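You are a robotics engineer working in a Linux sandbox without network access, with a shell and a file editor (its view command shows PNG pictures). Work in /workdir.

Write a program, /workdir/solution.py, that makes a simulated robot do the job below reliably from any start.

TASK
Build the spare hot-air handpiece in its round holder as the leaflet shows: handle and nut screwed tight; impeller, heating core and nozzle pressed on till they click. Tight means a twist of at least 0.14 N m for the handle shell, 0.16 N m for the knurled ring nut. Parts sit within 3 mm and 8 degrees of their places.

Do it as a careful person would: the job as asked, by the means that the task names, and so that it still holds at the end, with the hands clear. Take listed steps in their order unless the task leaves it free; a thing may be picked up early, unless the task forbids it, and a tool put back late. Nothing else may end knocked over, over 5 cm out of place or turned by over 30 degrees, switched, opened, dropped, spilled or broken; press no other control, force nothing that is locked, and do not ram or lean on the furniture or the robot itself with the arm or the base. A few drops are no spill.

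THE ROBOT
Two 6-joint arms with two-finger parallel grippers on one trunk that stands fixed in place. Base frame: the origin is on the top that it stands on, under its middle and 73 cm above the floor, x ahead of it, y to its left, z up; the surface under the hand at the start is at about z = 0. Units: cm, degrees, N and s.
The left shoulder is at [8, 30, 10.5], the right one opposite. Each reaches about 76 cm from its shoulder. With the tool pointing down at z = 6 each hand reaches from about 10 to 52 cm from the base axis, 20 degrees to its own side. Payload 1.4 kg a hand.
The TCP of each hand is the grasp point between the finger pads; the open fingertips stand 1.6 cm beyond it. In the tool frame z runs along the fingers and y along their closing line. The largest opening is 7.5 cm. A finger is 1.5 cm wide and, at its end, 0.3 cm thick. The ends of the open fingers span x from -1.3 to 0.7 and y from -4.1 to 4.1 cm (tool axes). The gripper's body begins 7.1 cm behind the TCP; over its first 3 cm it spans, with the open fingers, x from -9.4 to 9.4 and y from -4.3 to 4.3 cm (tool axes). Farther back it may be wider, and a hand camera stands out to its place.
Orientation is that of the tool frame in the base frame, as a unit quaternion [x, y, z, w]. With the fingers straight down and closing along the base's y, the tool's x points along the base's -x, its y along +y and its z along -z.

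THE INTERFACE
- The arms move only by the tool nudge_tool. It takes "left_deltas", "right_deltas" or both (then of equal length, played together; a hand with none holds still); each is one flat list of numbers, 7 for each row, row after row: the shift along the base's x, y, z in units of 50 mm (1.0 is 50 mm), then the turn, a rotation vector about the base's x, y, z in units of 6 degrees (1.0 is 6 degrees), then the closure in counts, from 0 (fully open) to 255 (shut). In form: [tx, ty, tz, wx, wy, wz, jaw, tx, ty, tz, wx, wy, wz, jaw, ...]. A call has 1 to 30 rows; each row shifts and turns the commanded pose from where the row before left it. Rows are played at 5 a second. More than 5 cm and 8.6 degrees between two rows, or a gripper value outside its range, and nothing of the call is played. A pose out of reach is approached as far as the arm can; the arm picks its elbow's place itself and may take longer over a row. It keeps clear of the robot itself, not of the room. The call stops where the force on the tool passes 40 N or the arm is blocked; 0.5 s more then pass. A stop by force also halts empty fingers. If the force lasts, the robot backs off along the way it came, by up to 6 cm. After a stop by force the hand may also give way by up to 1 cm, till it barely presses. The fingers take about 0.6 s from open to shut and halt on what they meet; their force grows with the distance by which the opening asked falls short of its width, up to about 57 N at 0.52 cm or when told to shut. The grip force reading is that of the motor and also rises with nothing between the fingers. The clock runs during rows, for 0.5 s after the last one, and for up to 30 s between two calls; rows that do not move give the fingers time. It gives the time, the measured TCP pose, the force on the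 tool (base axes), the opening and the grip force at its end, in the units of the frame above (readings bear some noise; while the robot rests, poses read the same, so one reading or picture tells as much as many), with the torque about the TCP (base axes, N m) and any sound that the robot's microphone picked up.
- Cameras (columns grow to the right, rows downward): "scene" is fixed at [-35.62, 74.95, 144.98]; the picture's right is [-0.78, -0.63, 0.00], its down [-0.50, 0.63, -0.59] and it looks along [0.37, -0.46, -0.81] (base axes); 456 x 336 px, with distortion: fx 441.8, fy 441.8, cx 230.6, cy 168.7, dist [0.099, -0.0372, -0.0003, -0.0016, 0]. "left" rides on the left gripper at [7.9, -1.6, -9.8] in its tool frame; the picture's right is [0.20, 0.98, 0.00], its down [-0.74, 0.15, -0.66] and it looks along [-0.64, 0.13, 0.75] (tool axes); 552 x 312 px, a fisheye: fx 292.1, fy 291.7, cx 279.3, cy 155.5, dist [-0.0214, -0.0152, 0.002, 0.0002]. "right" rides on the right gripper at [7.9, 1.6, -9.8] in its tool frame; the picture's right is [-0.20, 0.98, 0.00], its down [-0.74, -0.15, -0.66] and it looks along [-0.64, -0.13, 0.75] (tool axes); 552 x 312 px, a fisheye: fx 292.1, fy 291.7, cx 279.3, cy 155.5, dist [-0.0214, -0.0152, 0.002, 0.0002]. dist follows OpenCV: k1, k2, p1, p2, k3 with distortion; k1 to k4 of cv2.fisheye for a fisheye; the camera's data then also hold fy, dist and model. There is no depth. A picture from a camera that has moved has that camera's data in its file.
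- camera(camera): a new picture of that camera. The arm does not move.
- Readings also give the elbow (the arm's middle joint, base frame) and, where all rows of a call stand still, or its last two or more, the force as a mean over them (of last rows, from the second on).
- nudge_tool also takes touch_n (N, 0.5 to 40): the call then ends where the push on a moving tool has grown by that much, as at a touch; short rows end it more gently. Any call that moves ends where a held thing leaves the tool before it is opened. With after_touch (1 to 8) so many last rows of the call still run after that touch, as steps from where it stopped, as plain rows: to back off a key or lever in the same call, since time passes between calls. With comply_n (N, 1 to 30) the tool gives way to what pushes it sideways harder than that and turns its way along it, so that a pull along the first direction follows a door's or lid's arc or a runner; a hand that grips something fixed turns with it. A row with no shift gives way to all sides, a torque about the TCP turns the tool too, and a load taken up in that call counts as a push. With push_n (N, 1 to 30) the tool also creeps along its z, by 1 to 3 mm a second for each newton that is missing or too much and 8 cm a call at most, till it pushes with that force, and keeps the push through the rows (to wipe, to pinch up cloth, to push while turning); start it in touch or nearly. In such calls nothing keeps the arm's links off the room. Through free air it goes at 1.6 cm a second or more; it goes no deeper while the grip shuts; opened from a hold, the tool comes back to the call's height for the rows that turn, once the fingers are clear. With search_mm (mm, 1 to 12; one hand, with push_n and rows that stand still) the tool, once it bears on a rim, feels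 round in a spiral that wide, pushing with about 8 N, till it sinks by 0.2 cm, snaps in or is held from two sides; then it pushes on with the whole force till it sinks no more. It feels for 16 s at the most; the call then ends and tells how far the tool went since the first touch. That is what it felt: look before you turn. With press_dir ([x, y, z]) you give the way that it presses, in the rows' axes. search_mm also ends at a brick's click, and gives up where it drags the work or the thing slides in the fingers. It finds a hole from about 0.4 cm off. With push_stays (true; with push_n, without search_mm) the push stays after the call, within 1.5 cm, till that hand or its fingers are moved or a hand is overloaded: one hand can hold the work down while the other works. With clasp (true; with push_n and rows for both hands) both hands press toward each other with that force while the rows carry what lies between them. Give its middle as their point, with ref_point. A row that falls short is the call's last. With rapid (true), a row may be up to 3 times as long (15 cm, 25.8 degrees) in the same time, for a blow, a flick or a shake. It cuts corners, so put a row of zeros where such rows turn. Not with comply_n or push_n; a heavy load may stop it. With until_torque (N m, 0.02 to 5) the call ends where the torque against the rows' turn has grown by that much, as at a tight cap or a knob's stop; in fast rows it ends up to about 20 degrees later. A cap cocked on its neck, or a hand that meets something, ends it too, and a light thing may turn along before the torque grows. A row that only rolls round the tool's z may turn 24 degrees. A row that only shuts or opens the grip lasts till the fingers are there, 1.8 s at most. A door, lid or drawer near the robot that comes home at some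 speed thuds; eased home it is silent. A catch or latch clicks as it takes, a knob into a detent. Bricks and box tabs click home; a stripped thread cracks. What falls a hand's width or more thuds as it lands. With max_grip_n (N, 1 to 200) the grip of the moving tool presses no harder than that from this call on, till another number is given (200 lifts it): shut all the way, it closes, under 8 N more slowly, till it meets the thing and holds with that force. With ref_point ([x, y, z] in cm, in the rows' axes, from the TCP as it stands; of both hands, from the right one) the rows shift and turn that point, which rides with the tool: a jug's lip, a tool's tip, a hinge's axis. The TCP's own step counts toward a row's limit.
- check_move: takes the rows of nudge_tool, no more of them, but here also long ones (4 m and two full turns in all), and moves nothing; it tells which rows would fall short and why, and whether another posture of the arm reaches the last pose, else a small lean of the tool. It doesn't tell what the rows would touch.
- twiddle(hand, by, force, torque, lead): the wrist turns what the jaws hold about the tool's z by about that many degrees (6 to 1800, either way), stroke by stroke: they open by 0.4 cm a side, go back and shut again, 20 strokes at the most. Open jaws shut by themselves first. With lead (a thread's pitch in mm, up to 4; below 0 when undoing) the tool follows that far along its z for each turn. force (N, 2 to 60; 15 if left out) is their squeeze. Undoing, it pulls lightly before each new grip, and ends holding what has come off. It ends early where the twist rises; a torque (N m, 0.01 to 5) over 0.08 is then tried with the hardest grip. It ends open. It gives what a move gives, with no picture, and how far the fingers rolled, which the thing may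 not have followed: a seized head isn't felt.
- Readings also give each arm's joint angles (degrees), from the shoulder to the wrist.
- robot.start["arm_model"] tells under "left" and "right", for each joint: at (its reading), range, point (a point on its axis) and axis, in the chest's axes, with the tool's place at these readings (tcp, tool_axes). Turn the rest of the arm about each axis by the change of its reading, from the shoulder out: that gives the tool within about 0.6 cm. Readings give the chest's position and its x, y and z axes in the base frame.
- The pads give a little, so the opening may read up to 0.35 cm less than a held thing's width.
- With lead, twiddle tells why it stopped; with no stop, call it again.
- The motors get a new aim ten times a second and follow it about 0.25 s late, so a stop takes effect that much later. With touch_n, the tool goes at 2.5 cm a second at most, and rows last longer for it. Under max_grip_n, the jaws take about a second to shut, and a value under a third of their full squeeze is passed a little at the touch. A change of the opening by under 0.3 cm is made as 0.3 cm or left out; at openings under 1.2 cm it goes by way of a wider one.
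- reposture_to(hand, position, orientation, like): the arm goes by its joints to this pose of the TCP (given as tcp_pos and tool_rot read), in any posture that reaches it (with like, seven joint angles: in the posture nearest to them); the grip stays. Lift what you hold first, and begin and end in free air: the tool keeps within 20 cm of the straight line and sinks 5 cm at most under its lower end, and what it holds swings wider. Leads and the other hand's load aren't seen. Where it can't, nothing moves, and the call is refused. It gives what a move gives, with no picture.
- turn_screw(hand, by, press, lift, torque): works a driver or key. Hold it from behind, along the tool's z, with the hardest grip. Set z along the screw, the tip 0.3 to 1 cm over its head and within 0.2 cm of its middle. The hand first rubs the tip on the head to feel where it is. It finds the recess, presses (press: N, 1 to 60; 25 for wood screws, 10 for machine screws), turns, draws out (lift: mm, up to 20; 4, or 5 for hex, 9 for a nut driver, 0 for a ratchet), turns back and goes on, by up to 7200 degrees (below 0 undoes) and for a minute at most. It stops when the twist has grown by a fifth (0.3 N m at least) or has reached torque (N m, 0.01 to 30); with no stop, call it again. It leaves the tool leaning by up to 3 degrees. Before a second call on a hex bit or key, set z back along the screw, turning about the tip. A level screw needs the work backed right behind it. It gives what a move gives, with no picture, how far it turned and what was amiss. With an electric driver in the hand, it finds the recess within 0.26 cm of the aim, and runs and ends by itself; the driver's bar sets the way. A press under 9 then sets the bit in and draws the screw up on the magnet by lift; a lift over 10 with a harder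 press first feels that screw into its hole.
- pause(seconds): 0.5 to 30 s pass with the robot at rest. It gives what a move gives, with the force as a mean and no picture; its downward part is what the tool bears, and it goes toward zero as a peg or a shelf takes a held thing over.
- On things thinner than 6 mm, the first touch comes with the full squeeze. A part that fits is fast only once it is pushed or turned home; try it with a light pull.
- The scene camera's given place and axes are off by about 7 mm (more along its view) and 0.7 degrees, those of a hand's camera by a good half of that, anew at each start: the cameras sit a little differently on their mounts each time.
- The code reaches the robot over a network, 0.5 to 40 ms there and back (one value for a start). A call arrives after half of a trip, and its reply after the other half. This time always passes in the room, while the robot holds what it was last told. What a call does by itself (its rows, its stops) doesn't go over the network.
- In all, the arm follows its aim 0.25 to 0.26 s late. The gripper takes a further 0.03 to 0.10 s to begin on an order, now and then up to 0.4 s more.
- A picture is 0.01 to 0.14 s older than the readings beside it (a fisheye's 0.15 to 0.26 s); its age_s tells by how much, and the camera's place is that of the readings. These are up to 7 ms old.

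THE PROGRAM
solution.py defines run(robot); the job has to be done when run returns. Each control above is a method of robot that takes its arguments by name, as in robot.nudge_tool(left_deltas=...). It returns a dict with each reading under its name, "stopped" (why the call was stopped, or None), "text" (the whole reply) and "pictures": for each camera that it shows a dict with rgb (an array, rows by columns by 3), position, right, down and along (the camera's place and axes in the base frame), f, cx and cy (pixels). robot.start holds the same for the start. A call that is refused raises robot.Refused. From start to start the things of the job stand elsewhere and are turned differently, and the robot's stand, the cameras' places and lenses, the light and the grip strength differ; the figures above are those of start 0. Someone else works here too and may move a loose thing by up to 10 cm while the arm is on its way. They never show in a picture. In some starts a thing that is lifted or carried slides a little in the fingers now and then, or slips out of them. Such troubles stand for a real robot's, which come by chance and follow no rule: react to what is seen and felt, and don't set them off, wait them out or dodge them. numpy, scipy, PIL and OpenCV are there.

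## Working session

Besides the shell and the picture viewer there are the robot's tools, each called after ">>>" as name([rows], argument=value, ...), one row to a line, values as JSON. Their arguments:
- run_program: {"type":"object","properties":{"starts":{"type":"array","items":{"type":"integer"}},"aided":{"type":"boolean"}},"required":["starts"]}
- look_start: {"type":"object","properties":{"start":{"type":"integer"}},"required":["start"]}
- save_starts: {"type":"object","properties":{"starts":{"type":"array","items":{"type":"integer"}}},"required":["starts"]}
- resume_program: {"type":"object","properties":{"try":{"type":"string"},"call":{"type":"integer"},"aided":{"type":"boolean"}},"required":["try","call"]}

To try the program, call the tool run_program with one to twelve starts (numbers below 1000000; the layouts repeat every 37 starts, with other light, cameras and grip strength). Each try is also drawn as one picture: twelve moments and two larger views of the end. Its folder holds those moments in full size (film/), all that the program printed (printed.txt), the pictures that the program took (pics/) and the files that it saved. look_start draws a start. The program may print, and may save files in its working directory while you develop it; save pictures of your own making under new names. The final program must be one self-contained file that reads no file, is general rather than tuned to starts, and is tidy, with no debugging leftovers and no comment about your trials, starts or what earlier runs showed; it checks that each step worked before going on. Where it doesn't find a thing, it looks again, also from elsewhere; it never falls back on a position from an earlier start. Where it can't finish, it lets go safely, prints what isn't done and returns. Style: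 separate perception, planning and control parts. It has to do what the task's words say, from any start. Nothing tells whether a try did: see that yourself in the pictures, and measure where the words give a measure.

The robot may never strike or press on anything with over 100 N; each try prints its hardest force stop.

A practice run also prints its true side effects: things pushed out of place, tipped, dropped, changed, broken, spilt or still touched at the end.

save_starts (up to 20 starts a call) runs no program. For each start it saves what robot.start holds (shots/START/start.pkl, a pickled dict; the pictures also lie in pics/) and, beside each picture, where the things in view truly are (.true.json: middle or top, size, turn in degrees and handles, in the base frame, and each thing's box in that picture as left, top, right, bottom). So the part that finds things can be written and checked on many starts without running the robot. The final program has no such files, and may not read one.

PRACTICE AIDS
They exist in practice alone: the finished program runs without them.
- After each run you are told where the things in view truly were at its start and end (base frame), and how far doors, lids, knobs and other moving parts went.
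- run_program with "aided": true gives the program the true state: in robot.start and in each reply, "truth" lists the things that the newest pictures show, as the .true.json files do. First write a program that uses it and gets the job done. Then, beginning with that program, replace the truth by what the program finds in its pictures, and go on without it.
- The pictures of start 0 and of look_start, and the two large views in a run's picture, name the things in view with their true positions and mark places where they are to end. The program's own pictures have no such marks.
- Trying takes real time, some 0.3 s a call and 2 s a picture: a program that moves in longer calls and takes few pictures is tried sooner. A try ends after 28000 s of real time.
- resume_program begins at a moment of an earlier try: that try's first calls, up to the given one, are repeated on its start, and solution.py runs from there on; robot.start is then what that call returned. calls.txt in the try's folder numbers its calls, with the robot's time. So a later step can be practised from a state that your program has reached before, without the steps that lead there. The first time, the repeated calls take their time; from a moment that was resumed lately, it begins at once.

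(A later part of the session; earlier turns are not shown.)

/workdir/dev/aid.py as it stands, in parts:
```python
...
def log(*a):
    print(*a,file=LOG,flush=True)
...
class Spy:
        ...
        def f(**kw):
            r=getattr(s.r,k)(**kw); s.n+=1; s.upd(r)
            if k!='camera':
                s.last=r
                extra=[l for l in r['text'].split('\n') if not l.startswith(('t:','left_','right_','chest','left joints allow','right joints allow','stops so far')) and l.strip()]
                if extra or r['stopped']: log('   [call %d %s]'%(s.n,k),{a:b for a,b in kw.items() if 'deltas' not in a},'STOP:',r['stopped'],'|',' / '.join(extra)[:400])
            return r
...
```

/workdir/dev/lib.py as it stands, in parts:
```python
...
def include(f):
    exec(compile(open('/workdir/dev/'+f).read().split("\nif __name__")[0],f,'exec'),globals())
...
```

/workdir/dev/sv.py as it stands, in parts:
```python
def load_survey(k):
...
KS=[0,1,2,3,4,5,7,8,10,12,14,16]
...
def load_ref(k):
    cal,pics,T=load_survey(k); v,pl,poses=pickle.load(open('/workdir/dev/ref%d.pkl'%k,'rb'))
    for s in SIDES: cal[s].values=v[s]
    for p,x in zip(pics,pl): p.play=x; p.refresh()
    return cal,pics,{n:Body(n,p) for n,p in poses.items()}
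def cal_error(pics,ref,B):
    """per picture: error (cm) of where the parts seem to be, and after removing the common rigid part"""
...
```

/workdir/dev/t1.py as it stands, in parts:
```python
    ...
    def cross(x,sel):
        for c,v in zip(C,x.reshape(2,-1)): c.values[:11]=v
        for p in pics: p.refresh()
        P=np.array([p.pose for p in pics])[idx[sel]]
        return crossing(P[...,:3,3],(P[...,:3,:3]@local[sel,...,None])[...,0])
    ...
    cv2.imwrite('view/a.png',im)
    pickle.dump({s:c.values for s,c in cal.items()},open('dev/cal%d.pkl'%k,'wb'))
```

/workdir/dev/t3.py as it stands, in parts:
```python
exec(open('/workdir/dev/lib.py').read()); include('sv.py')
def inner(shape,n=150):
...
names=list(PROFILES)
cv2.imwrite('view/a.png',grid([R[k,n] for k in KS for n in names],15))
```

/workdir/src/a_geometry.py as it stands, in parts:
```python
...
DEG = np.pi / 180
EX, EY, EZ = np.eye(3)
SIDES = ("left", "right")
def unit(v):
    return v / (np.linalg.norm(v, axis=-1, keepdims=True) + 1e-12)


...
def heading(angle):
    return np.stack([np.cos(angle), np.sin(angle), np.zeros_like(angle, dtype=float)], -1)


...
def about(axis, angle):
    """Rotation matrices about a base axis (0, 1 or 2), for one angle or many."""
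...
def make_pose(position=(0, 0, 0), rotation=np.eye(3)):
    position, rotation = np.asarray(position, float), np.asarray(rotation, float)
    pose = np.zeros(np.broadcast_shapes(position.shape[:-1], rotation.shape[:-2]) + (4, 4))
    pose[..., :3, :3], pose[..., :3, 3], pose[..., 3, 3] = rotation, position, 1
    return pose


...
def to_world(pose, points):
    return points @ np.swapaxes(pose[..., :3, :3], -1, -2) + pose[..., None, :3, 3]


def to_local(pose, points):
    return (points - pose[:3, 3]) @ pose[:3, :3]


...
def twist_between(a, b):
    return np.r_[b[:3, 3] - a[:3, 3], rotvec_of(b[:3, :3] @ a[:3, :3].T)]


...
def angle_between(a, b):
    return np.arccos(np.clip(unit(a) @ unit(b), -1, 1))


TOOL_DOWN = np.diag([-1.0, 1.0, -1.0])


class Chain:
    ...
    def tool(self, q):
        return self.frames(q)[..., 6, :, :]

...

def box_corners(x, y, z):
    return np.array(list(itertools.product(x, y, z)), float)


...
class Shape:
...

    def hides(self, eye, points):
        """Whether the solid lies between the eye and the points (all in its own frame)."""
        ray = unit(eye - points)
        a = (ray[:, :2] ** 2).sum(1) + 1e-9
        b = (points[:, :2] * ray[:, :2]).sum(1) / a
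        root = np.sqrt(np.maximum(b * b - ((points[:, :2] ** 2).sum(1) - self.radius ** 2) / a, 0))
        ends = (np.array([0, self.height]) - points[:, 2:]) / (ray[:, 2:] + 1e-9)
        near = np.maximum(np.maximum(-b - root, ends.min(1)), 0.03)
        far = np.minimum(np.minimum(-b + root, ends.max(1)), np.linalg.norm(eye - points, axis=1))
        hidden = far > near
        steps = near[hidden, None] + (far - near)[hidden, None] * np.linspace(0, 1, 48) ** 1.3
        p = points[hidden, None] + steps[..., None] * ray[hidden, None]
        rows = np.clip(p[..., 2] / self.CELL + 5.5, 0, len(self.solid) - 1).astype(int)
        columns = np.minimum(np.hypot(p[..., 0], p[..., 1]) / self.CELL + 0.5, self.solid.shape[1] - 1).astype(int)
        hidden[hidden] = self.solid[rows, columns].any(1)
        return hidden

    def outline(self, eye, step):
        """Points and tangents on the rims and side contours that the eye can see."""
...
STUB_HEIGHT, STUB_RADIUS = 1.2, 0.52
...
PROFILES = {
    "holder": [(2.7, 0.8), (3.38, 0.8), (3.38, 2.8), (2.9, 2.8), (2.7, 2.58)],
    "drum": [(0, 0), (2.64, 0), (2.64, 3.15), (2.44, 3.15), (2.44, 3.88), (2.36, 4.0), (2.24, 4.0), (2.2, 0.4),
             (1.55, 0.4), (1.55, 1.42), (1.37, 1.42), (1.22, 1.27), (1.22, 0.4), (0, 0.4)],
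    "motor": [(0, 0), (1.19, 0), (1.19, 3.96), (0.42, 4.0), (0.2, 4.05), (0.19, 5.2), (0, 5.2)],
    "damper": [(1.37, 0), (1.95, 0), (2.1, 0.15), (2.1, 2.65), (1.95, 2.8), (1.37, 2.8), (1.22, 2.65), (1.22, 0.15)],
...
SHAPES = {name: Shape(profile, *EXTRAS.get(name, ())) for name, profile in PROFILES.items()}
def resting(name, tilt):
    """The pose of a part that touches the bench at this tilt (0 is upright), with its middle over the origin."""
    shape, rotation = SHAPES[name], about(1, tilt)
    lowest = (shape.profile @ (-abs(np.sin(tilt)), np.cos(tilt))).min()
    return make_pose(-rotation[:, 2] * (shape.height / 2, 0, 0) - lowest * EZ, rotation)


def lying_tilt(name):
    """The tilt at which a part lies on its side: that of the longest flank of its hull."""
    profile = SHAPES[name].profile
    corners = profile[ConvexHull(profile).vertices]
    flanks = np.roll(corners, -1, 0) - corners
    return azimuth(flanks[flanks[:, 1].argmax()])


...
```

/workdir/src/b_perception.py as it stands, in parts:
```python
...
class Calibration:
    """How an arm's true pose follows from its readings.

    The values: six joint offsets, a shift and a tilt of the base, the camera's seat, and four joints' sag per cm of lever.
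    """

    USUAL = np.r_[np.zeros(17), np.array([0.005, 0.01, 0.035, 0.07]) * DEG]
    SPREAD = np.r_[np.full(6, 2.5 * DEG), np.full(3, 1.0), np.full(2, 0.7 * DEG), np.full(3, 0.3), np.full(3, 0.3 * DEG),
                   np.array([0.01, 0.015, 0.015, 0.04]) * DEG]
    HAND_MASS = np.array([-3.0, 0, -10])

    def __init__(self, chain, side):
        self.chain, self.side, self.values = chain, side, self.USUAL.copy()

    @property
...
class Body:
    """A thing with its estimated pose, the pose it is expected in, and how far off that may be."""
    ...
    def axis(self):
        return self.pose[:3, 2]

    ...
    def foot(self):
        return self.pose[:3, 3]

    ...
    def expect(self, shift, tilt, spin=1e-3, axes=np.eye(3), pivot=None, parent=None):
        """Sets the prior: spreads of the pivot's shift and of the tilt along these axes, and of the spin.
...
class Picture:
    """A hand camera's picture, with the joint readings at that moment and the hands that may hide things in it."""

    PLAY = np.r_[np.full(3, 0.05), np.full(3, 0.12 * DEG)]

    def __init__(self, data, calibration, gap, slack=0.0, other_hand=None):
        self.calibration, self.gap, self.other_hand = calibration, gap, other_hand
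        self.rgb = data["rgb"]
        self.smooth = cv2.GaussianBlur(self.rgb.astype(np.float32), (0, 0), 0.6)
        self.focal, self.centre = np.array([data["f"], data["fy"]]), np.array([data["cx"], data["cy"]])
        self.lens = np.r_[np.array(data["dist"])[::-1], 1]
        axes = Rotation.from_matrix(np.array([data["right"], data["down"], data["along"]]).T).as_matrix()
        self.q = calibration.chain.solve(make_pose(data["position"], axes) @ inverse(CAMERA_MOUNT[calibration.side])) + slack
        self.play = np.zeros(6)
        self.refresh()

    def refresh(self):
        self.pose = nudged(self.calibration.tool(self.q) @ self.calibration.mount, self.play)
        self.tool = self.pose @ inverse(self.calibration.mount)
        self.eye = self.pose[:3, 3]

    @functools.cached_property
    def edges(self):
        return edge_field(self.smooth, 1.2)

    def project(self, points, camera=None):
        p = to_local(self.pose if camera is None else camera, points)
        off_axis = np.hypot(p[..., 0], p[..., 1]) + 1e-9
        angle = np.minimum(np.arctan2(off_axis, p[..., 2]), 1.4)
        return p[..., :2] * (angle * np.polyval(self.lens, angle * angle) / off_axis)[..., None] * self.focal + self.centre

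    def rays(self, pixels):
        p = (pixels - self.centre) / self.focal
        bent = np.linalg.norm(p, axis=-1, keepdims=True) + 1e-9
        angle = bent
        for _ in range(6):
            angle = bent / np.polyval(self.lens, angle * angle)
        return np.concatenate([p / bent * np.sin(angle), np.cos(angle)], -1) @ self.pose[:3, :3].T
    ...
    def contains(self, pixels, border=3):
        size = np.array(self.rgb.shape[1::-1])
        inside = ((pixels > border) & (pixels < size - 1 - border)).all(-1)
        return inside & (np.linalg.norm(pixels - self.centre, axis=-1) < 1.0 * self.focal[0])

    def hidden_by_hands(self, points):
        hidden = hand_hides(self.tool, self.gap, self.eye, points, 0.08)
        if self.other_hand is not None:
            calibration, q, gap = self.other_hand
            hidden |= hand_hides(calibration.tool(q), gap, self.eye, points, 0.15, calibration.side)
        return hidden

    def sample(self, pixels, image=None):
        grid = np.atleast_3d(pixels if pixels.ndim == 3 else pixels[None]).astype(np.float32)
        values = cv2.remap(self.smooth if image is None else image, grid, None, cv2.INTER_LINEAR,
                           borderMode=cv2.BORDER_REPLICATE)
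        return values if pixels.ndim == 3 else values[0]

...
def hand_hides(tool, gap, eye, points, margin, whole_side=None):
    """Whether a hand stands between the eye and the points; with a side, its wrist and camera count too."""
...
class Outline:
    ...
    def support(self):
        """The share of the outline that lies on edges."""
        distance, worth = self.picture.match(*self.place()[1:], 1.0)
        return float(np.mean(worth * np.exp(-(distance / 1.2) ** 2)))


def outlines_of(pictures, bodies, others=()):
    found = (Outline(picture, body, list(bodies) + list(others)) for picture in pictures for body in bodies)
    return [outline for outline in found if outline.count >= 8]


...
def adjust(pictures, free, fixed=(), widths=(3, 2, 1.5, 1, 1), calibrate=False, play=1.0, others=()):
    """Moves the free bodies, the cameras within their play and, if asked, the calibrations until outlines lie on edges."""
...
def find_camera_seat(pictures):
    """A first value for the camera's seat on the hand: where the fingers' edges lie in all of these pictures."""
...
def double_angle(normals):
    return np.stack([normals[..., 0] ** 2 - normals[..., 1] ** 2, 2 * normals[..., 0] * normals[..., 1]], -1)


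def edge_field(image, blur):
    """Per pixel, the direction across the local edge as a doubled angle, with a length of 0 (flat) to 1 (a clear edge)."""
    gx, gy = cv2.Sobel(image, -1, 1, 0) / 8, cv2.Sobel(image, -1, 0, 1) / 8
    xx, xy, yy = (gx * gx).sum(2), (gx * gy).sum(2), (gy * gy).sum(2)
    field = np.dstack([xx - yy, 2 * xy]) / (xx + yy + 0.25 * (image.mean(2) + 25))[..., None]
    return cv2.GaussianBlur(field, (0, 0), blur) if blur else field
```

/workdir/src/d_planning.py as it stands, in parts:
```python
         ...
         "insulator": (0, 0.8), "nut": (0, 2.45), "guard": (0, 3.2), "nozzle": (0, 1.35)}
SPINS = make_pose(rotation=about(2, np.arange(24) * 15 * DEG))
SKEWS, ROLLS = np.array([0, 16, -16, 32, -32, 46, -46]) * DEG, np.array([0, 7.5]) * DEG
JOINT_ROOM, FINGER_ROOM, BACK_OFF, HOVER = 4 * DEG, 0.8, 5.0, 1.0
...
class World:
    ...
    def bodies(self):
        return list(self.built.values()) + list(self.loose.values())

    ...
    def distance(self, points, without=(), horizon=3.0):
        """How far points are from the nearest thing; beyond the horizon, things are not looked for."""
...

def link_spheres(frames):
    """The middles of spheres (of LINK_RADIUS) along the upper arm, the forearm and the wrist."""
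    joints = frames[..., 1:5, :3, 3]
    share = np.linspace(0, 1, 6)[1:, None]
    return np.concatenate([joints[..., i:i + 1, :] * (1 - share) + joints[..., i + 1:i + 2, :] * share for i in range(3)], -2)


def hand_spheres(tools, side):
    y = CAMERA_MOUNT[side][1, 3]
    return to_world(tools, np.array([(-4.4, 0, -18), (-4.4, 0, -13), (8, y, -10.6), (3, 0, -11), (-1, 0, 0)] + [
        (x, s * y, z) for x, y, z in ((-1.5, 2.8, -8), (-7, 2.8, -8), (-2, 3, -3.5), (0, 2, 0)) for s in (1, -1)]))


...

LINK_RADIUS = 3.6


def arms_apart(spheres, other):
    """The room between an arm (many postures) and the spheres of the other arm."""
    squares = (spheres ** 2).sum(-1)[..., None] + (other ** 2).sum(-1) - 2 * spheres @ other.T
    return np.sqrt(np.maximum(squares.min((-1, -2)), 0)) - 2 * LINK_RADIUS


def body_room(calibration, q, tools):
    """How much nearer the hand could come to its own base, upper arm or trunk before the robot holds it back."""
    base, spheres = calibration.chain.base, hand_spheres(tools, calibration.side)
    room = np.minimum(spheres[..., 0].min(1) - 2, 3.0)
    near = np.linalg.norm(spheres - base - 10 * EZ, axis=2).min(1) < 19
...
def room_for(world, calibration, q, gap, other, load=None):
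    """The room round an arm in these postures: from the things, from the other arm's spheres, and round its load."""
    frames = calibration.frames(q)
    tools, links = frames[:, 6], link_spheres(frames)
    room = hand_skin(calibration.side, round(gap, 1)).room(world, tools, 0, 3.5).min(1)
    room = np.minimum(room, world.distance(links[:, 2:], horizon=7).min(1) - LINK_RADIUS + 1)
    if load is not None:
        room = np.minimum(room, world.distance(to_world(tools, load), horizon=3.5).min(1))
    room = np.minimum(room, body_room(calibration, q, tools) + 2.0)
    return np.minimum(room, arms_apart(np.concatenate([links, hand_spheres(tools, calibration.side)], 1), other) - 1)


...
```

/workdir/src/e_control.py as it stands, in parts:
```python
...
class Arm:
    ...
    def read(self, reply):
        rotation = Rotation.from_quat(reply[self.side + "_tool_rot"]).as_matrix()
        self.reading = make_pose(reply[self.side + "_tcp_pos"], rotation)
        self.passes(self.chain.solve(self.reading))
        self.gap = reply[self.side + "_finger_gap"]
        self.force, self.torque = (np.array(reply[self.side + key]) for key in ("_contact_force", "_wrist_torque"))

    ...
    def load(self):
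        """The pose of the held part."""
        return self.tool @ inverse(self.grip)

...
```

```bash
cd /workdir; export OMP_NUM_THREADS=1 OPENBLAS_NUM_THREADS=1
python3 - <<'E'
a=open('src/a_geometry.py').read(); d=open('src/d_planning.py').read(); b=open('src/b_perception.py').read()
i=d.index('def link_spheres'); j=d.index('def hand_spheres')
d=d[:i]+d[j:]
d=d.replace('LINK_RADIUS = 3.6\n\n\n','')
d=d.replace("links[:, 2:], horizon=7","links[:, 5:], horizon=7")
a=a.replace('''def box_corners(''','''LINK_RADIUS = 3.6


def link_spheres(frames):
    """The middles of spheres (of LINK_RADIUS) along an arm, from its base to its wrist."""
    joints, spheres = frames[..., :5, :3, 3], []
    for i, count in enumerate((3, 5, 5, 3)):
        share = np.linspace(0, 1, count + 1)[1:, None]
        spheres.append(joints[..., i:i + 1, :] * (1 - share) + joints[..., i + 1:i + 2, :] * share)
    return np.concatenate(spheres, -2)


def box_corners(''',1)
a=a.replace('''    def hides(self, eye, points):
        """Whether the solid lies''','''    @functools.cached_property
    def bulk(self):
        """Points spread evenly through the solid."""
        heights, radii = ((np.argwhere(self.solid) - (5, 0)) * self.CELL).T
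        picks = np.searchsorted(np.cumsum(radii) / radii.sum(), np.linspace(0.01, 0.99, 80))
        return radii[picks, None] * heading(np.arange(80) * 2.4) + heights[picks, None] * EZ

    def hides(self, eye, points):
        """Whether the solid lies''',1)
b=b.replace('''    def hidden_by_hands(self, points):
        hidden = hand_hides(self.tool, self.gap, self.eye, points, 0.08)
        if self.other_hand is not None:
            calibration, q, gap = self.other_hand
            hidden |= hand_hides(calibration.tool(q), gap, self.eye, points, 0.15, calibration.side)
        return hidden
''','''    def hidden_by_arms(self, points):
        calibration, q, gap = self.other_arm
        frames = calibration.frames(q)
        links = np.vstack([link_spheres(frames), link_spheres(self.calibration.frames(self.q))]) - self.eye
        along = np.clip(unit(points - self.eye) @ links.T, 0, np.linalg.norm(points - self.eye, axis=1, keepdims=True) - 3)
        hidden = ((links ** 2).sum(1) - 2 * along * (unit(points - self.eye) @ links.T) + along ** 2 < 3.0 ** 2).any(1)
        hidden |= hand_hides(frames[6], gap, self.eye, points, 0.15, calibration.side)
        return hidden | hand_hides(self.tool, self.gap, self.eye, points, 0.08)

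    @functools.cached_property
    def clear(self):
        """Per pixel, 1 where the picture shows the room and 0 where it shows the robot or the lens's rim."""
        pixels = np.dstack(np.meshgrid(*[np.arange(1.5, size, 4) for size in self.rgb.shape[1::-1]]))
        hidden = self.hidden_by_arms(self.eye + 45 * self.rays(pixels.reshape(-1, 2))).reshape(pixels.shape[:2])
        clear = cv2.erode((self.contains(pixels, 2) & ~hidden).astype(np.float32), np.ones((2, 2)))
        return cv2.resize(clear, self.rgb.shape[1::-1])
''')
b=b.replace('slack=0.0, other_hand=None','slack, other_arm').replace('self.other_hand = calibration, gap, other_hand','self.other_arm = calibration, gap, other_arm').replace('hidden_by_hands','hidden_by_arms')
b=b.replace("with the joint readings at that moment and the hands that may hide things in it.","with the arm's readings at that moment, and the other arm's (calibration, joints, opening).")
b=b.replace("USUAL = np.r_[np.zeros(17), np","USUAL = np.r_[np.zeros(10), -0.9 * DEG, np.zeros(6), np")
open('src/a_geometry.py','w').write(a); open('src/d_planning.py','w').write(d); open('src/b_perception.py','w').write(b)
E
cat > src/c_search.py <<'E'


def features_of(picture):
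    """Distinctive spots, spread over the whole picture: their pixels and their descriptions."""
    grey = cv2.cvtColor((255 * (picture.rgb / 255) ** 0.6).astype(np.uint8), cv2.COLOR_RGB2GRAY)
    spots, codes = cv2.SIFT_create(contrastThreshold=0.003, edgeThreshold=7).detectAndCompute(grey, None)
    pixels, strength = np.array([spot.pt for spot in spots]), np.array([spot.response * spot.size for spot in spots])
    cell = (pixels // 40) @ (1, 100)
    keep = (((cell[:, None] == cell) & (strength[:, None] < strength)).sum(1) < 10) & (picture.sample(pixels, picture.clear) > 0.9)
    return pixels[keep], np.sqrt(codes[keep] / codes[keep].sum(1, keepdims=True))


def crossings(eyes, rays):
    """For pairs of rays: where they come nearest, their miss there as an angle, and how well they fix that point."""
    normal, base = np.cross(rays[..., 0, :], rays[..., 1, :]), eyes[..., 1, :] - eyes[..., 0, :]
    sine = np.linalg.norm(normal, axis=-1) + 1e-6
    depths = (np.cross(base[..., None, :], rays[..., ::-1, :]) * normal[..., None, :]).sum(-1) / sine[..., None] ** 2
    miss = (base * normal).sum(-1) / sine / np.maximum(depths.mean(-1), 10)
    return (eyes + depths[..., None] * rays).mean(-2), miss, sine * ((depths > 12) & (depths < 65)).all(-1)


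def tie_rays(pictures):
    """Spots that two pictures share: the numbers of both pictures, and both rays in the cameras' axes."""
    features, numbers, rays = [features_of(picture) for picture in pictures], [], []
    for pair in itertools.combinations(range(len(pictures)), 2):
        likeness = features[pair[0]][1] @ features[pair[1]][1].T
        best, (second, first) = likeness.argmax(1), np.partition(likeness, -2, axis=1)[:, -2:].T
        sure = np.flatnonzero((likeness.argmax(0)[best] == np.arange(len(best))) & (1 - first < 0.55 * (1 - second)))
        rays.append(np.stack([pictures[n].rays(features[n][0][spots]) @ pictures[n].pose[:3, :3]
                              for n, spots in zip(pair, (sure, best[sure]))], 1))
        numbers += [pair] * len(sure)
    return np.array(numbers), np.vstack(rays)


def calibrate_roughly(pictures):
    """A first calibration of both arms: rays to the same spot have to meet, and most of the low spots lie on the bench."""
    calibrations = list(dict.fromkeys(picture.calibration for picture in pictures))
    for calibration in calibrations:
        find_camera_seat([picture for picture in pictures if picture.calibration is calibration])
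    numbers, rays = tie_rays(pictures)
    usual, spread = np.tile(Calibration.USUAL[:11], 2), np.tile(Calibration.SPREAD[:11], 2)

    def meet(deviations, chosen=slice(None)):
        for calibration, values in zip(calibrations, np.split(usual + deviations * spread, 2)):
            calibration.values[:11] = values
        for picture in pictures:
            picture.refresh()
        cameras = np.array([picture.pose for picture in pictures])[numbers[chosen]]
        return crossings(cameras[..., :3, 3], (cameras[..., :3, :3] @ rays[chosen, ..., None])[..., 0])

    def residuals(deviations, chosen, on_bench, width):
        points, miss, sine = meet(deviations, chosen)
        return np.r_[np.arctan(miss / width), on_bench * np.arctan(points[:, 2] / (40 * width)), 2 * deviations]

    deviations = np.zeros(len(usual))
    for width in np.array([5, 2, 1, 0.5, 0.3]) * DEG:
        points, miss, sine = meet(deviations)
        chosen = (np.abs(miss) < 3 * width) & (sine > 0.2) & (points[:, 2] > -1 - 200 * width)
        on_bench = sine * (np.abs(points[:, 2]) < 0.4 + 70 * width) * (width < 1.5 * DEG)
        deviations = least_squares(residuals, deviations, max_nfev=6, args=(chosen, on_bench[chosen], width)).x
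    meet(deviations)


class Chart:
    """A piece of the bench in level layers, each with the level edges (as doubled angles) that the pictures agree on."""

    CELL, LAYER, LAYERS = 0.2, 0.4, 34

    def __init__(self, pictures, low, high):
        self.low, size = np.array(low, float), np.ceil(np.subtract(high, low) / self.CELL).astype(int)
        layers = np.zeros((self.LAYERS, size[1], size[0], 3), np.float32)
        for picture in pictures:
            height, below = picture.eye[2], picture.eye[:2]
            flat, pitch = self.laid_flat(picture)
            for layer, level in zip(layers, np.arange(0, height - 8, self.LAYER)):
                stretch = height / (height - level) / pitch
                offset = (self.low - below) * stretch + (len(flat) - 1) / 2
                layer += cv2.warpAffine(flat, np.c_[np.eye(2) * stretch * self.CELL, offset], tuple(size),
                                        flags=cv2.INTER_LINEAR | cv2.WARP_INVERSE_MAP)
        self.layers = [[layer[..., i] / (layer[..., 2] + 0.25) for i in (0, 1)] for layer in layers]

    @staticmethod
    def laid_flat(picture, reach=1.5, count=75, zoom=8):
        """The picture's edges as if it showed the bench alone, times a weight, and that weight; and the size of a pixel."""
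        height = picture.eye[2]
        ticks = (np.arange(count) - (count - 1) / 2) * 2 * reach / count
        offsets = np.dstack(np.meshgrid(ticks, ticks) + (-np.ones((count, count)),))
        pixels = cv2.resize(picture.project(picture.eye + offsets * height), None, fx=zoom, fy=zoom)
        nearness = cv2.resize(np.minimum(30 / height / np.linalg.norm(offsets, axis=2), 1.2) ** 3, None, fx=zoom, fy=zoom)
        weight = (picture.sample(pixels, picture.clear) * nearness)[..., None].astype(np.float32)
        return np.dstack([edge_field(picture.sample(pixels), 1.0) * weight, weight]), 2 * reach * height / count / zoom

    def response(self, points, tangents):
        """For each place on the chart, how well edges through these points lie on its edges when they are moved there."""
        total = np.zeros_like(self.layers[0][0])
        rows, columns = total.shape
        cells = np.round(points / (self.CELL, self.CELL, self.LAYER)).astype(int)
        for (dx, dy, level), angle in zip(cells, -double_angle(unit(tangents[:, :2])).astype(np.float32) / len(points)):
            target = total[max(-dy, 0):max(rows - dy, 0), max(-dx, 0):max(columns - dx, 0)][:rows - abs(dy), :columns - abs(dx)]
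            for layer, share in zip(self.layers[min(max(level, 0), self.LAYERS - 1)], angle):
                target += layer[max(dy, 0):, max(dx, 0):][:target.shape[0], :target.shape[1]] * share
        return total

    def peaks(self, poses, points, tangents, count):
        """The best places for edges (in a thing's own frame) in any of these poses: the responses and the moved poses."""
        responses = np.array([self.response(to_world(pose, points), tangents @ pose[:3, :3].T) for pose in poses])
        best = responses.max(0)
        rows, columns = np.nonzero((best >= cv2.dilate(best, np.ones((9, 9)))) & (best > 0.03))
        order = np.argsort(-best[rows, columns])[:count]
        rows, columns = rows[order], columns[order]
        places = np.c_[np.c_[columns, rows] * self.CELL + self.low, 0 * rows]
        return best[rows, columns], make_pose(places) @ poses[responses[:, rows, columns].argmax(0)]


@functools.lru_cache(None)
def template_of(name, tilt):
    """A part at rest in all headings that differ, and points and tangents on the level edges that show from above."""
    shape, pose = SHAPES[name], resting(name, tilt)
    eyes = to_local(pose, 30 * EZ + 12 * heading(np.arange(5) * 0.4 * np.pi))
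    points, tangents = (np.vstack(column) for column in zip(*[shape.outline(eye, 0.3) for eye in eyes]))
    level = np.flatnonzero(np.abs(tangents @ pose[2, :3]) < 0.5)
    level = level[(np.arange(90 if name == "holder" else 48) * 0.618034 % 1 * len(level)).astype(int)]
    headings = np.arange(0, 360, 10 if shape.height < 9 else 6) if np.sin(tilt) > 0.1 else range(0, 90, 5) if name == "holder" else [0]
    return make_pose(rotation=about(2, np.array(headings) * DEG)) @ pose, points[level], tangents[level]
E
cat > dev/t4.py <<'E'
exec(open('/workdir/dev/lib.py').read()); include('sv.py')
import time,copy
for k in map(int,sys.argv[1:]):
    _,ref,B=load_ref(k); cal,pics,T=load_survey(k); t=time.time()
    calibrate_roughly(pics); t1=time.time(); pickle.dump({s:c.values for s,c in cal.items()},open('dev/cal%d.pkl'%k,'wb'))
    ch=Chart(pics,(0,-48),(66,72)); t2=time.time(); o=''
    for n,b in B.items():
        sc,P=ch.peaks(*template_of(n,0 if b.axis[2]>.7 else lying_tilt(n)),30)
        d=np.linalg.norm(to_world(P,EZ*b.shape.height/2)[:,0]-b.middle,axis=1); i=np.flatnonzero(d<2.2)
        o+=' %s %s'%(n[:3],'%d(%.2f)'%(i[0],sc[i[0]]) if len(i) else '-')
    print(k,'t %.0f %.0f %.0f'%(t1-t,t2-t1,time.time()-t2),cal_error(pics,ref,B),o,flush=True)
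cv2.imwrite('view/a.png',np.vstack([np.clip(np.hypot(*ch.layers[l])*400,0,255)[::-1,::-1].T.astype('u1') for l in (0,7)]).repeat(2,0).repeat(2,1))
E
sed -i 's/other_hand=//' dev/*.py; (python3 dev/t4.py 0 1 2 3 4 5 > /tmp/a.txt 2>&1 &  python3 dev/t4.py 7 8 10 12 14 16 > /tmp/b.txt 2>&1; wait); cat /tmp/a.txt /tmp/b.txt | tail -20
```

```text
0 t 12 4 2 abs 0.52 rel med 0.23 p90 0.49 max 1.10  dru 0(0.47) mot 2(0.27) dam 0(0.66) sle 0(0.64) tri 0(0.73) mic 0(0.49) bar 0(0.45) ins 1(0.64) gua 1(0.48) han 0(0.26) cor 0(0.42) nut 1(0.52) noz - imp 1(0.54) hol 0(0.44)
1 t 12 4 2 abs 0.81 rel med 0.16 p90 0.34 max 0.45  dru 0(0.53) mot 0(0.36) dam 0(0.67) sle 0(0.66) tri 0(0.72) mic 0(0.59) bar 0(0.56) ins 0(0.76) gua 1(0.55) imp 1(0.56) han 0(0.38) cor 0(0.51) nut 1(0.55) noz 3(0.38) hol 0(0.44)
2 t 13 4 2 abs 0.50 rel med 0.15 p90 0.32 max 0.65  dru 0(0.44) mot 1(0.32) dam 0(0.67) sle 0(0.56) tri 0(0.70) bar 0(0.53) ins 0(0.75) gua 1(0.60) imp 0(0.56) han 0(0.43) cor 0(0.56) nut 1(0.57) noz - mic 0(0.57) hol 0(0.47)
3 t 13 4 2 abs 1.49 rel med 0.18 p90 0.41 max 0.67  dru 0(0.54) mot 0(0.42) dam 0(0.70) sle 0(0.67) tri 0(0.69) mic 0(0.44) bar 0(0.52) ins 0(0.68) gua 0(0.62) imp - han 0(0.37) cor 0(0.48) nut 1(0.54) noz 14(0.33) hol 0(0.45)
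4 t 13 4 1 abs 0.76 rel med 0.23 p90 0.42 max 0.61  dru 0(0.53) mot 0(0.40) dam 0(0.65) sle 0(0.67) tri 0(0.70) mic 0(0.46) bar 0(0.46) ins 1(0.60) gua 1(0.62) imp 1(0.46) han 2(0.25) cor 0(0.46) nut 1(0.51) noz - hol 0(0.43)
5 t 13 4 2 abs 1.31 rel med 0.20 p90 0.45 max 0.91  dru 1(0.30) mot 0(0.37) dam 0(0.63) sle 0(0.61) tri 0(0.74) mic 0(0.47) bar 0(0.48) ins 0(0.69) gua 0(0.63) imp 1(0.49) han 0(0.30) cor 0(0.50) nut 1(0.52) noz 0(0.42) hol 0(0.44)
7 t 12 4 2 abs 1.28 rel med 0.18 p90 0.33 max 0.48  dru 3(0.31) mot 0(0.35) dam 0(0.65) sle 0(0.70) tri 0(0.81) mic 0(0.50) bar 0(0.57) ins 1(0.70) gua 0(0.62) imp 1(0.43) han - cor 0(0.53) nut 0(0.63) noz 0(0.41) hol 0(0.45)
8 t 12 4 2 abs 1.16 rel med 0.13 p90 0.26 max 0.46  dru 0(0.59) mot 0(0.37) dam 0(0.65) sle 0(0.66) tri 0(0.80) mic 0(0.62) bar 0(0.54) ins 0(0.72) gua 1(0.59) imp 1(0.49) han - cor 0(0.49) nut 1(0.59) noz - hol 0(0.45)
10 t 13 4 2 abs 0.40 rel med 0.14 p90 0.29 max 0.68  dru 0(0.50) mot 0(0.41) dam 0(0.70) sle 0(0.68) tri 0(0.80) mic 0(0.55) bar 0(0.51) ins 0(0.76) gua 0(0.67) imp 0(0.65) han 0(0.29) cor 0(0.49) nut 1(0.55) noz - hol 0(0.43)
12 t 12 4 2 abs 0.36 rel med 0.12 p90 0.28 max 0.45  dru 0(0.58) mot 0(0.42) dam 0(0.70) sle 0(0.72) tri 0(0.76) mic 0(0.54) bar 0(0.51) ins 0(0.72) gua 1(0.63) imp 1(0.52) han 0(0.35) cor 0(0.54) nut 1(0.56) noz 1(0.42) hol 0(0.41)
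14 t 13 4 2 abs 0.59 rel med 0.19 p90 0.39 max 0.75  dru 0(0.48) mot 0(0.40) dam 0(0.65) sle 0(0.66) tri 0(0.73) mic 0(0.44) bar 0(0.46) ins 0(0.72) gua 0(0.60) imp 0(0.54) han 0(0.32) cor 0(0.46) nut 1(0.52) noz 23(0.31) hol 0(0.45)
16 t 13 4 2 abs 1.27 rel med 0.22 p90 0.53 max 1.01  dru 0(0.55) mot 0(0.38) dam 0(0.65) sle 0(0.62) tri 0(0.74) mic 0(0.54) bar 0(0.52) ins 0(0.67) gua 0(0.55) imp 1(0.47) han 0(0.34) cor 0(0.42) nut 2(0.50) noz - hol 0(0.43)
```

```bash
cd /workdir; export OMP_NUM_THREADS=1 OPENBLAS_NUM_THREADS=1
cat >> src/c_search.py <<'E'


def colours_at(pictures, points):
    """For sets of points, their colour in the pictures: log brightness, and the logs of red and blue against green."""
    total, weights = 0, 1e-6
    for picture in pictures:
        pixels = picture.project(points)
        weight = picture.sample(pixels, picture.clear) * np.linalg.norm(points - picture.eye, axis=2).clip(25) ** -3 * 3e4
        total = total + (np.log(picture.sample(pixels) + 8) * weight[..., None]).sum(1)
        weights = weights + weight.sum(1, keepdims=True)
    return total / weights @ np.array([[1 / 3, 1, 0], [1 / 3, -1, -1], [1 / 3, 0, 1]])
E
cat > dev/t5.py <<'E'
exec(open('/workdir/dev/lib.py').read()); include('sv.py')
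C={n:[] for n in PROFILES}; G=[]
for k in KS:
    _,ref,B=load_ref(k)
    bench=colours_at(ref,box_corners(np.arange(10,40,2),B['holder'].foot[1]+np.arange(-30,30,2),[0])[None]); G.append(bench[0])
    for n,b in B.items(): C[n].append(colours_at(ref,to_world(b.pose,b.shape.bulk)[None])[0])
G=np.array(G); print('bench',G.mean(0),G.std(0))
for n,c in C.items():
    c=np.array(c); print('%-10s'%n,c.mean(0),c.std(0),np.abs(c-c.mean(0)).max(0),' rel',(c-G).std(0))
E
python3 dev/t5.py
```

```text
bench [ 4.76 -0.16 -0.21] [0.09 0.05 0.04]
holder     [ 4.99  0.03 -0.02] [0.09 0.02 0.03] [0.17 0.05 0.06]  rel [0.03 0.03 0.02]
drum       [ 3.5  0.1 -0.1] [0.16 0.05 0.04] [0.24 0.1  0.08]  rel [0.1  0.04 0.03]
motor      [ 4.77  0.11 -0.16] [0.16 0.03 0.04] [0.3  0.05 0.07]  rel [0.1  0.04 0.02]
damper     [ 4.49  0.23 -1.15] [0.14 0.04 0.06] [0.27 0.08 0.15]  rel [0.06 0.02 0.03]
impeller   [ 4.99  0.04 -0.08] [0.12 0.03 0.04] [0.21 0.08 0.08]  rel [0.12 0.03 0.02]
handle     [ 3.9   0.04 -0.04] [0.14 0.03 0.04] [0.25 0.07 0.09]  rel [0.09 0.03 0.02]
sleeve     [ 4.02 -0.37  0.39] [0.11 0.05 0.04] [0.19 0.11 0.1 ]  rel [0.06 0.03 0.02]
trim       [ 4.24  0.88 -0.21] [0.13 0.07 0.05] [0.23 0.13 0.1 ]  rel [0.07 0.06 0.02]
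core       [ 5.17  0.06 -0.12] [0.12 0.03 0.04] [0.22 0.08 0.08]  rel [0.04 0.02 0.01]
mica       [ 4.04  0.29 -0.51] [0.14 0.05 0.06] [0.3  0.11 0.14]  rel [0.1  0.04 0.04]
barrel     [ 4.34  0.15 -0.25] [0.14 0.06 0.04] [0.3  0.13 0.09]  rel [0.06 0.06 0.02]
insulator  [ 4.51  0.32 -0.49] [0.1  0.06 0.05] [0.18 0.15 0.1 ]  rel [0.03 0.05 0.04]
nut        [ 3.84  0.07 -0.11] [0.13 0.05 0.05] [0.26 0.08 0.11]  rel [0.07 0.03 0.02]
guard      [ 4.39  0.11 -0.17] [0.11 0.04 0.04] [0.22 0.09 0.08]  rel [0.06 0.04 0.02]
nozzle     [ 4.22  0.27 -0.73] [0.1  0.05 0.05] [0.18 0.09 0.11]  rel [0.05 0.04 0.01]
```

```bash
cd /workdir; export OMP_NUM_THREADS=1 OPENBLAS_NUM_THREADS=1
cat >> src/c_search.py <<'E'


COLOURS = {"holder": (5.0, 0.03, -0.02), "drum": (3.5, 0.1, -0.1), "motor": (4.75, 0.11, -0.16), "damper": (4.5, 0.23, -1.15),
           "impeller": (5.0, 0.04, -0.08), "handle": (3.85, 0.05, -0.05), "sleeve": (4.0, -0.37, 0.39),
           "trim": (4.25, 0.88, -0.21), "core": (5.15, 0.06, -0.12), "mica": (4.05, 0.29, -0.51),
           "barrel": (4.35, 0.15, -0.25), "insulator": (4.5, 0.32, -0.49), "nut": (3.85, 0.07, -0.11),
           "guard": (4.4, 0.11, -0.17), "nozzle": (4.2, 0.27, -0.73), "stub": (4.3, 0.6, -0.55), "paper": (5.15, 0.04, -0.06)}


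def off_colour(pictures, name, points):
    """A penalty for each set of points: nothing where the pictures show the thing's colour, up to 1 where they do not."""
    colour = np.array(COLOURS[name])
    squares = (((colours_at(pictures, points) - colour) / ((0.3, 0.12, 0.12) + 0.15 * np.abs(colour) * (0, 1, 1))) ** 2).sum(1)
    return squares / (squares + 16)


def rests_of(name):
    """The tilts at which a part can rest on the bench, each with a penalty if it only comes to lie so by a fall."""
    if name == "holder":
        return [(0, 0)]
    rests = [(0, 0), (lying_tilt(name), 0 if name in ("handle", "core", "nozzle") else 0.12)]
    return rests + [(np.pi, 0.12)] * (name in ("drum", "motor", "impeller", "barrel", "nut"))


def on_bench(body, shift=1.0):
    """Lets a body move as far as its rest on the bench allows."""
    spin = 5 * DEG if body.shape.block is not None else 1e-3
    if abs(body.axis[2]) > 0.9:
        return body.expect([shift, shift, 0.015], 0.1 * DEG, spin)
    return body.expect([shift, shift, 0.1], np.array([2, 2, 10]) * DEG, spin, pivot=body.middle)


def proposals(pictures, chart, name, rests, count):
    """The likeliest poses of a part on a chart, by edges and colour: (worth, penalty of that rest, pose), best first."""
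    found = []
    for tilt, penalty in rests:
        responses, poses = chart.peaks(*template_of(name, tilt), 60 if tilt == 0 else 150)
        if len(poses):
            worths = responses - penalty - off_colour(pictures, name, to_world(poses, SHAPES[name].bulk[::2]))
            found += [(worth, penalty, pose) for worth, pose in zip(worths, poses)]
    return sorted(found, key=lambda proposal: -proposal[0])[:count]


def turned_right(pictures, body):
    """Gives the holder and the drum their headings: the slot is on the worker's side, and the stub is orange."""
    if body.name == "holder":
        body.pose = min(body.pose @ SPINS[::6], key=lambda pose: pose[0, 0])
    elif body.name == "drum":
        poses = body.pose @ make_pose(rotation=about(2, np.arange(0, 360, 4) * DEG))
        stub = box_corners(np.linspace(3, 4.1, 5), (-0.2, 0.2), STUB_HEIGHT + np.array([-0.2, 0.2]))
        body.pose = poses[off_colour(pictures, "stub", to_world(poses, stub)).argmin()]
    return body


def best_views(pictures, body, count):
    """The pictures that show most of a body, from nearest."""
    points = to_world(body.pose, body.shape.bulk)
    worths = np.array([picture.sample(picture.project(points), picture.clear).mean() ** 2
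                       / max(np.linalg.norm(body.middle - picture.eye), 20) for picture in pictures])
    return [pictures[i] for i in np.argsort(-worths)[:count] if worths[i] > 0.002]


def evidence(pictures, body, others=()):
    """How well the pictures bear a body out, by its outline and its colour: about 0.7 if it is there, under 0.3 if not."""
    outlines = outlines_of(pictures, [body], others)
    shares = [outline.count / outline.possible for outline in outlines]
    if sum(shares) < 0.3:
        return np.nan
    colour = off_colour(pictures, body.name, to_world(body.pose, body.shape.bulk)[None])[0]
    return np.average([outline.support() for outline in outlines], weights=shares) - 0.7 * colour


def overlap(a, b):
    return (a.distance(to_world(b.pose, b.shape.bulk * (0.7, 0.7, 1))) < 0.15).mean() > 0.1 or np.linalg.norm(a.middle - b.middle) < 1.5


def find_parts(pictures, names, known, low, high):
    """Searches a piece of the bench for these parts, beside the known bodies. Gives those found, by name."""
    chart, candidates = Chart(pictures, low, high), []
    for name in names:
        for _, penalty, pose in proposals(pictures, chart, name, rests_of(name), 4):
            body = on_bench(turned_right(pictures, Body(name, pose)))
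            views = best_views(pictures, body, 6)
            adjust(views, [body], widths=(3, 2, 1.5, 1), play=0, others=known)
            candidates.append((np.nan_to_num(evidence(views, body, known)) - penalty, body))
    found = {}
    for worth, body in sorted(candidates, key=lambda candidate: -candidate[0]):
        body.worth = worth
        if worth > 0.3 and body.name not in found and not any(overlap(other, body) for other in [*known, *found.values()]):
            found[body.name] = on_bench(body)
    find_parts.candidates = candidates
    return found


def calibrate_on_landmarks(pictures, low, high):
    """Refines a rough calibration on the upright parts that are plainest to see."""
    chart, landmarks = Chart(pictures, low, high), []
    for name in SHAPES:
        landmarks += [on_bench(turned_right(pictures, Body(name, pose)))
                      for worth, _, pose in proposals(pictures, chart, name, [(0, 0)], 1) if worth > 0.3]
    adjust(pictures, landmarks, widths=(5, 4, 3, 2, 1.5, 1), calibrate=True, play=1.5)
    return landmarks
E
python3 - <<'E'
a=open('src/a_geometry.py').read(); d=open('src/d_planning.py').read()
l='SPINS = make_pose(rotation=about(2, np.arange(24) * 15 * DEG))\n'
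d=d.replace(l,''); a=a.replace('TOOL_DOWN = np.diag([-1.0, 1.0, -1.0])\n','TOOL_DOWN = np.diag([-1.0, 1.0, -1.0])\n'+l)
open('src/a_geometry.py','w').write(a); open('src/d_planning.py','w').write(d)
E
cat > dev/t6.py <<'E'
exec(open('/workdir/dev/lib.py').read()); include('sv.py')
import time,copy
def compare(F,B):
    ok=[n for n in F if np.linalg.norm(F[n].middle-B[n].middle)<3]
    X=np.array([F[n].middle for n in ok]); Y=np.array([B[n].middle for n in ok]); R=Rotation.align_vectors(X*(1,1,0)-X.mean(0)*(1,1,0),Y*(1,1,0)-Y.mean(0)*(1,1,0))[0].as_matrix()
    G=make_pose(X.mean(0)*(1,1,0)-R@Y.mean(0)*(1,1,0),R); return {n:Body(n,G@b.pose) for n,b in B.items()},G
if __name__=='__main__':
  for k in map(int,sys.argv[1:]):
    _,ref,B=load_ref(k); cal,pics,T=load_survey(k); t=time.time()
    for s,v in pickle.load(open('dev/cal%d.pkl'%k,'rb')).items(): cal[s].values=v
    [p.refresh() for p in pics]
    L=calibrate_on_landmarks(pics,(0,-48),(66,72)); t1=time.time()
    F=find_parts(pics,list(SHAPES),[],(0,-48),(66,72)); t2=time.time()
    Bt,G=compare(F,B); o=''
    for n,b in Bt.items():
        good=lambda f:np.linalg.norm(f.middle-b.middle)<.5 and (angle_between(f.axis,b.axis)<.2 or n in('damper','trim'))
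        false=max([w for w,f in find_parts.candidates if f.name==n and not good(f)]+[0])
        o+=' %s %s/%d'%(n[:3],'MISSING' if n not in F else ('%d'%(F[n].worth*100) if good(F[n]) else 'WRONG%d'%(F[n].worth*100)),false*100)
    e=[np.linalg.norm(F[n].middle-Bt[n].middle) for n in F]
    print(k,'t %.0f %.0f'%(t1-t,t2-t1),len(L),cal_error(pics,ref,B),'err %.2f %.2f'%(np.median(e),max(e)),'yaw',[round(twist_between(F[n].pose,Bt[n].pose)[5]/DEG) for n in ('drum','holder') if n in F],'\n     ',o,flush=True)
    pickle.dump(({s:cal[s].values for s in SIDES},[p.play for p in pics],{b.name:b.pose for b in F.values()}),open('dev/own%d.pkl'%k,'wb'))
E
(python3 dev/t6.py 0 1 2 3 4 5 > /tmp/a.txt 2>&1 &  python3 dev/t6.py 7 8 10 12 14 16 > /tmp/b.txt 2>&1; wait); cat /tmp/a.txt /tmp/b.txt | tail -24
```

```text
0 t 8 15 12 abs 0.45 rel med 0.07 p90 0.19 max 0.37 err 0.04 0.79 yaw [1, 0] 
       dru 64/33 mot 61/26 dam 70/24 sle 76/13 tri 73/12 mic 77/11 bar 68/36 ins 72/29 gua 64/33 han 33/20 cor 51/27 nut 67/24 noz 59/23 imp 83/71 hol WRONG45/45
1 t 8 15 12 abs 0.80 rel med 0.03 p90 0.08 max 0.22 err 0.07 0.80 yaw [0, 0] 
       dru 64/23 mot 69/30 dam 67/28 sle 72/6 tri 64/11 mic 70/7 bar 77/39 ins 85/32 gua 74/24 imp 85/74 han 51/11 cor 54/24 nut 66/23 noz 58/28 hol WRONG40/40
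2 t 8 14 12 abs 0.50 rel med 0.04 p90 0.16 max 0.69 err 0.06 0.78 yaw [-1, 0] 
       dru 65/36 mot 61/19 dam 70/9 sle 75/16 tri 61/11 bar 77/39 ins 74/24 gua 73/39 imp 84/71 han 62/14 cor 63/24 nut 69/26 noz 54/31 mic 70/25 hol WRONG42/42
3 t 8 14 12 abs 1.45 rel med 0.06 p90 0.13 max 0.53 err 0.09 0.77 yaw [0, 0] 
       dru 59/33 mot 61/24 dam 66/5 sle 71/8 tri 71/9 mic 69/12 bar 68/35 ins 78/25 gua 75/25 imp 83/66 han 62/21 cor 48/27 nut 64/31 noz 51/37 hol WRONG40/40
4 t 8 14 12 abs 0.74 rel med 0.05 p90 0.16 max 0.32 err 0.08 0.73 yaw [2, 0] 
       dru 59/32 mot 63/34 dam 72/25 sle 75/12 tri 74/7 mic 77/13 bar 80/39 ins 60/25 gua 77/34 imp 77/64 han 54/20 cor 59/29 nut 67/39 noz 58/30 hol WRONG47/47
5 t 8 14 11 abs 1.27 rel med 0.06 p90 0.17 max 0.47 err 0.06 0.78 yaw [-89, 0] 
       dru 52/19 mot 63/12 dam 67/7 sle 77/11 tri 74/13 mic 70/19 bar 72/29 ins 86/29 gua 76/36 imp 74/62 han 52/15 cor 54/27 nut 70/28 noz 59/36 hol WRONG45/45
7 t 8 14 12 abs 1.27 rel med 0.05 p90 0.16 max 0.32 err 0.08 0.68 yaw [-1, 0] 
       dru 62/37 mot 63/37 dam 73/25 sle 75/7 tri 74/5 mic 78/18 bar 79/41 ins 86/16 gua 76/25 imp 61/49 han 58/21 cor 54/28 nut 63/24 noz 62/27 hol WRONG50/50
8 t 7 15 12 abs 1.15 rel med 0.06 p90 0.21 max 0.46 err 0.08 0.67 yaw [0, 0] 
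       dru 54/28 mot 59/23 dam 63/33 sle 68/4 tri 73/9 mic 69/11 bar 71/36 ins 68/21 gua 61/22 imp 68/57 han 50/15 cor 57/26 nut 67/32 noz 58/11 hol WRONG56/56
10 t 8 14 13 abs 0.42 rel med 0.04 p90 0.08 max 0.14 err 0.10 0.80 yaw [-1, 0] 
       dru 64/34 mot 65/27 dam 72/24 sle 72/6 tri 72/6 mic 71/11 bar 69/39 ins 83/21 gua 77/27 imp 84/74 han 51/14 cor 56/32 nut 66/33 noz 55/35 hol WRONG40/40
12 t 8 14 12 abs 0.35 rel med 0.04 p90 0.09 max 0.27 err 0.07 0.79 yaw [1, 0] 
       dru 52/20 mot 63/32 dam 69/22 sle 67/8 tri 67/7 mic 63/10 bar 69/35 ins 69/29 gua 71/23 imp 68/57 han 49/6 cor 58/28 nut 60/27 noz 61/30 hol WRONG37/37
14 t 8 14 12 abs 0.51 rel med 0.06 p90 0.14 max 0.33 err 0.07 0.79 yaw [-4, 0] 
       dru 63/26 mot 61/30 dam 71/31 sle 73/0 tri 76/4 mic 64/13 bar 76/38 ins 74/32 gua 75/36 imp 80/70 han 51/17 cor 51/35 nut 70/25 noz 57/26 hol WRONG44/44
16 t 8 14 12 abs 1.23 rel med 0.04 p90 0.11 max 0.34 err 0.06 0.76 yaw [-1, 0] 
       dru 58/22 mot 59/27 dam 63/19 sle 65/11 tri 67/9 mic 69/17 bar 69/36 ins 80/20 gua 71/40 imp 71/58 han 50/15 cor 54/34 nut 61/23 noz 56/28 hol WRONG39/39
```

```bash
cd /workdir; export OMP_NUM_THREADS=1 OPENBLAS_NUM_THREADS=1
sed -i 's/lowest = (shape.profile @ (-abs(np.sin(tilt)), np.cos(tilt))).min()/lowest = (shape.profile @ (-abs(np.sin(tilt)), np.cos(tilt))).min(initial=0)/' src/a_geometry.py
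python3 - <<'E'
s=open('dev/t6.py').read()
s=s.replace("    Bt,G=compare(F,B); o=''","    adjust(pics,list(F.values()),widths=(2,1.5,1,1),calibrate=True,play=1.5); t2=time.time()\n    Bt,G=compare(F,B); o=''")
open('dev/t6.py','w').write(s)
E
python3 dev/t6.py 1 & python3 dev/t6.py 5; wait
cat > dev/t7.py <<'E'
exec(open('/workdir/dev/lib.py').read()); include('t6.py')
_,ref,B=load_ref(1); cal,pics,T=load_survey(1); v,pl,poses=pickle.load(open('dev/own1.pkl','rb'))
F={n:Body(n,p) for n,p in poses.items()}; Bt,G=compare(F,B); print(G)
D=pickle.load(open('runs/006_start1/dc.pkl','rb')); v0,pl0,_=pickle.load(open('runs/006_start1/ba.pkl','rb'))
for s in SIDES:
    c=cal[s]; Q=np.array([Picture(d['pic'],c,7.5,0,None).q for d in D if d['side']==s])
    c.values=v0[s]; A=G@c.tool(Q); m0=c.mount; c.values=v[s]; Bq=c.tool(Q)
    E=np.array([twist_between(a,b) for a,b in zip(A,Bq)])*np.r_[[10]*3,[1/DEG]*3]
    print(s,'mean',E.mean(0),'sd',E.std(0),'max',np.abs(E).max(0),'mount',twist_between(m0,c.mount)*np.r_[[10]*3,[1/DEG]*3],v[s][17:]/DEG,v0[s][17:]/DEG)
E
python3 dev/t7.py
```

```text
1 t 8 16 12 abs 0.79 rel med 0.01 p90 0.02 max 0.04 err 0.04 0.08 yaw [0, 0] 
       dru 64/26 mot 69/29 dam 67/28 sle 72/6 tri 68/11 mic 76/5 bar 78/39 ins 85/33 gua 74/25 imp 85/74 han 54/12 cor 54/35 nut 65/24 noz 58/28 hol 70/19
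5 t 8 17 11 abs 1.26 rel med 0.01 p90 0.03 max 0.30 err 0.02 0.07 yaw [-88, 0] 
       dru 52/21 mot 65/13 dam 67/30 sle 77/11 tri 75/5 mic 75/19 bar 72/29 ins 85/30 gua 77/27 imp 84/73 han 62/15 cor 54/26 nut 71/31 noz 59/37 hol 72/21
[[ 1.   -0.01  0.   -0.66]
 [ 0.01  1.    0.   -0.14]
 [ 0.    0.    1.    0.  ]
 [ 0.    0.    0.    1.  ]]
left mean [-0.05  0.73  0.06  0.01  0.12 -0.08] sd [0.54 0.39 0.24 0.06 0.07 0.01] max [0.9  1.2  0.58 0.13 0.24 0.1 ] mount [-0.16 -0.48  0.16 -0.13 -0.01 -0.17] [0.02 0.01 0.03 0.06] [0.01 0.01 0.04 0.08]
right mean [ 0.43 -1.25  0.89  0.16  0.01  0.27] sd [0.46 0.31 0.23 0.08 0.12 0.02] max [1.42 1.75 1.42 0.31 0.22 0.29] mount [-0.41  0.78 -0.07  0.21  0.19  0.26] [0.01 0.01 0.03 0.06] [0.01 0.01 0.04 0.07]
```

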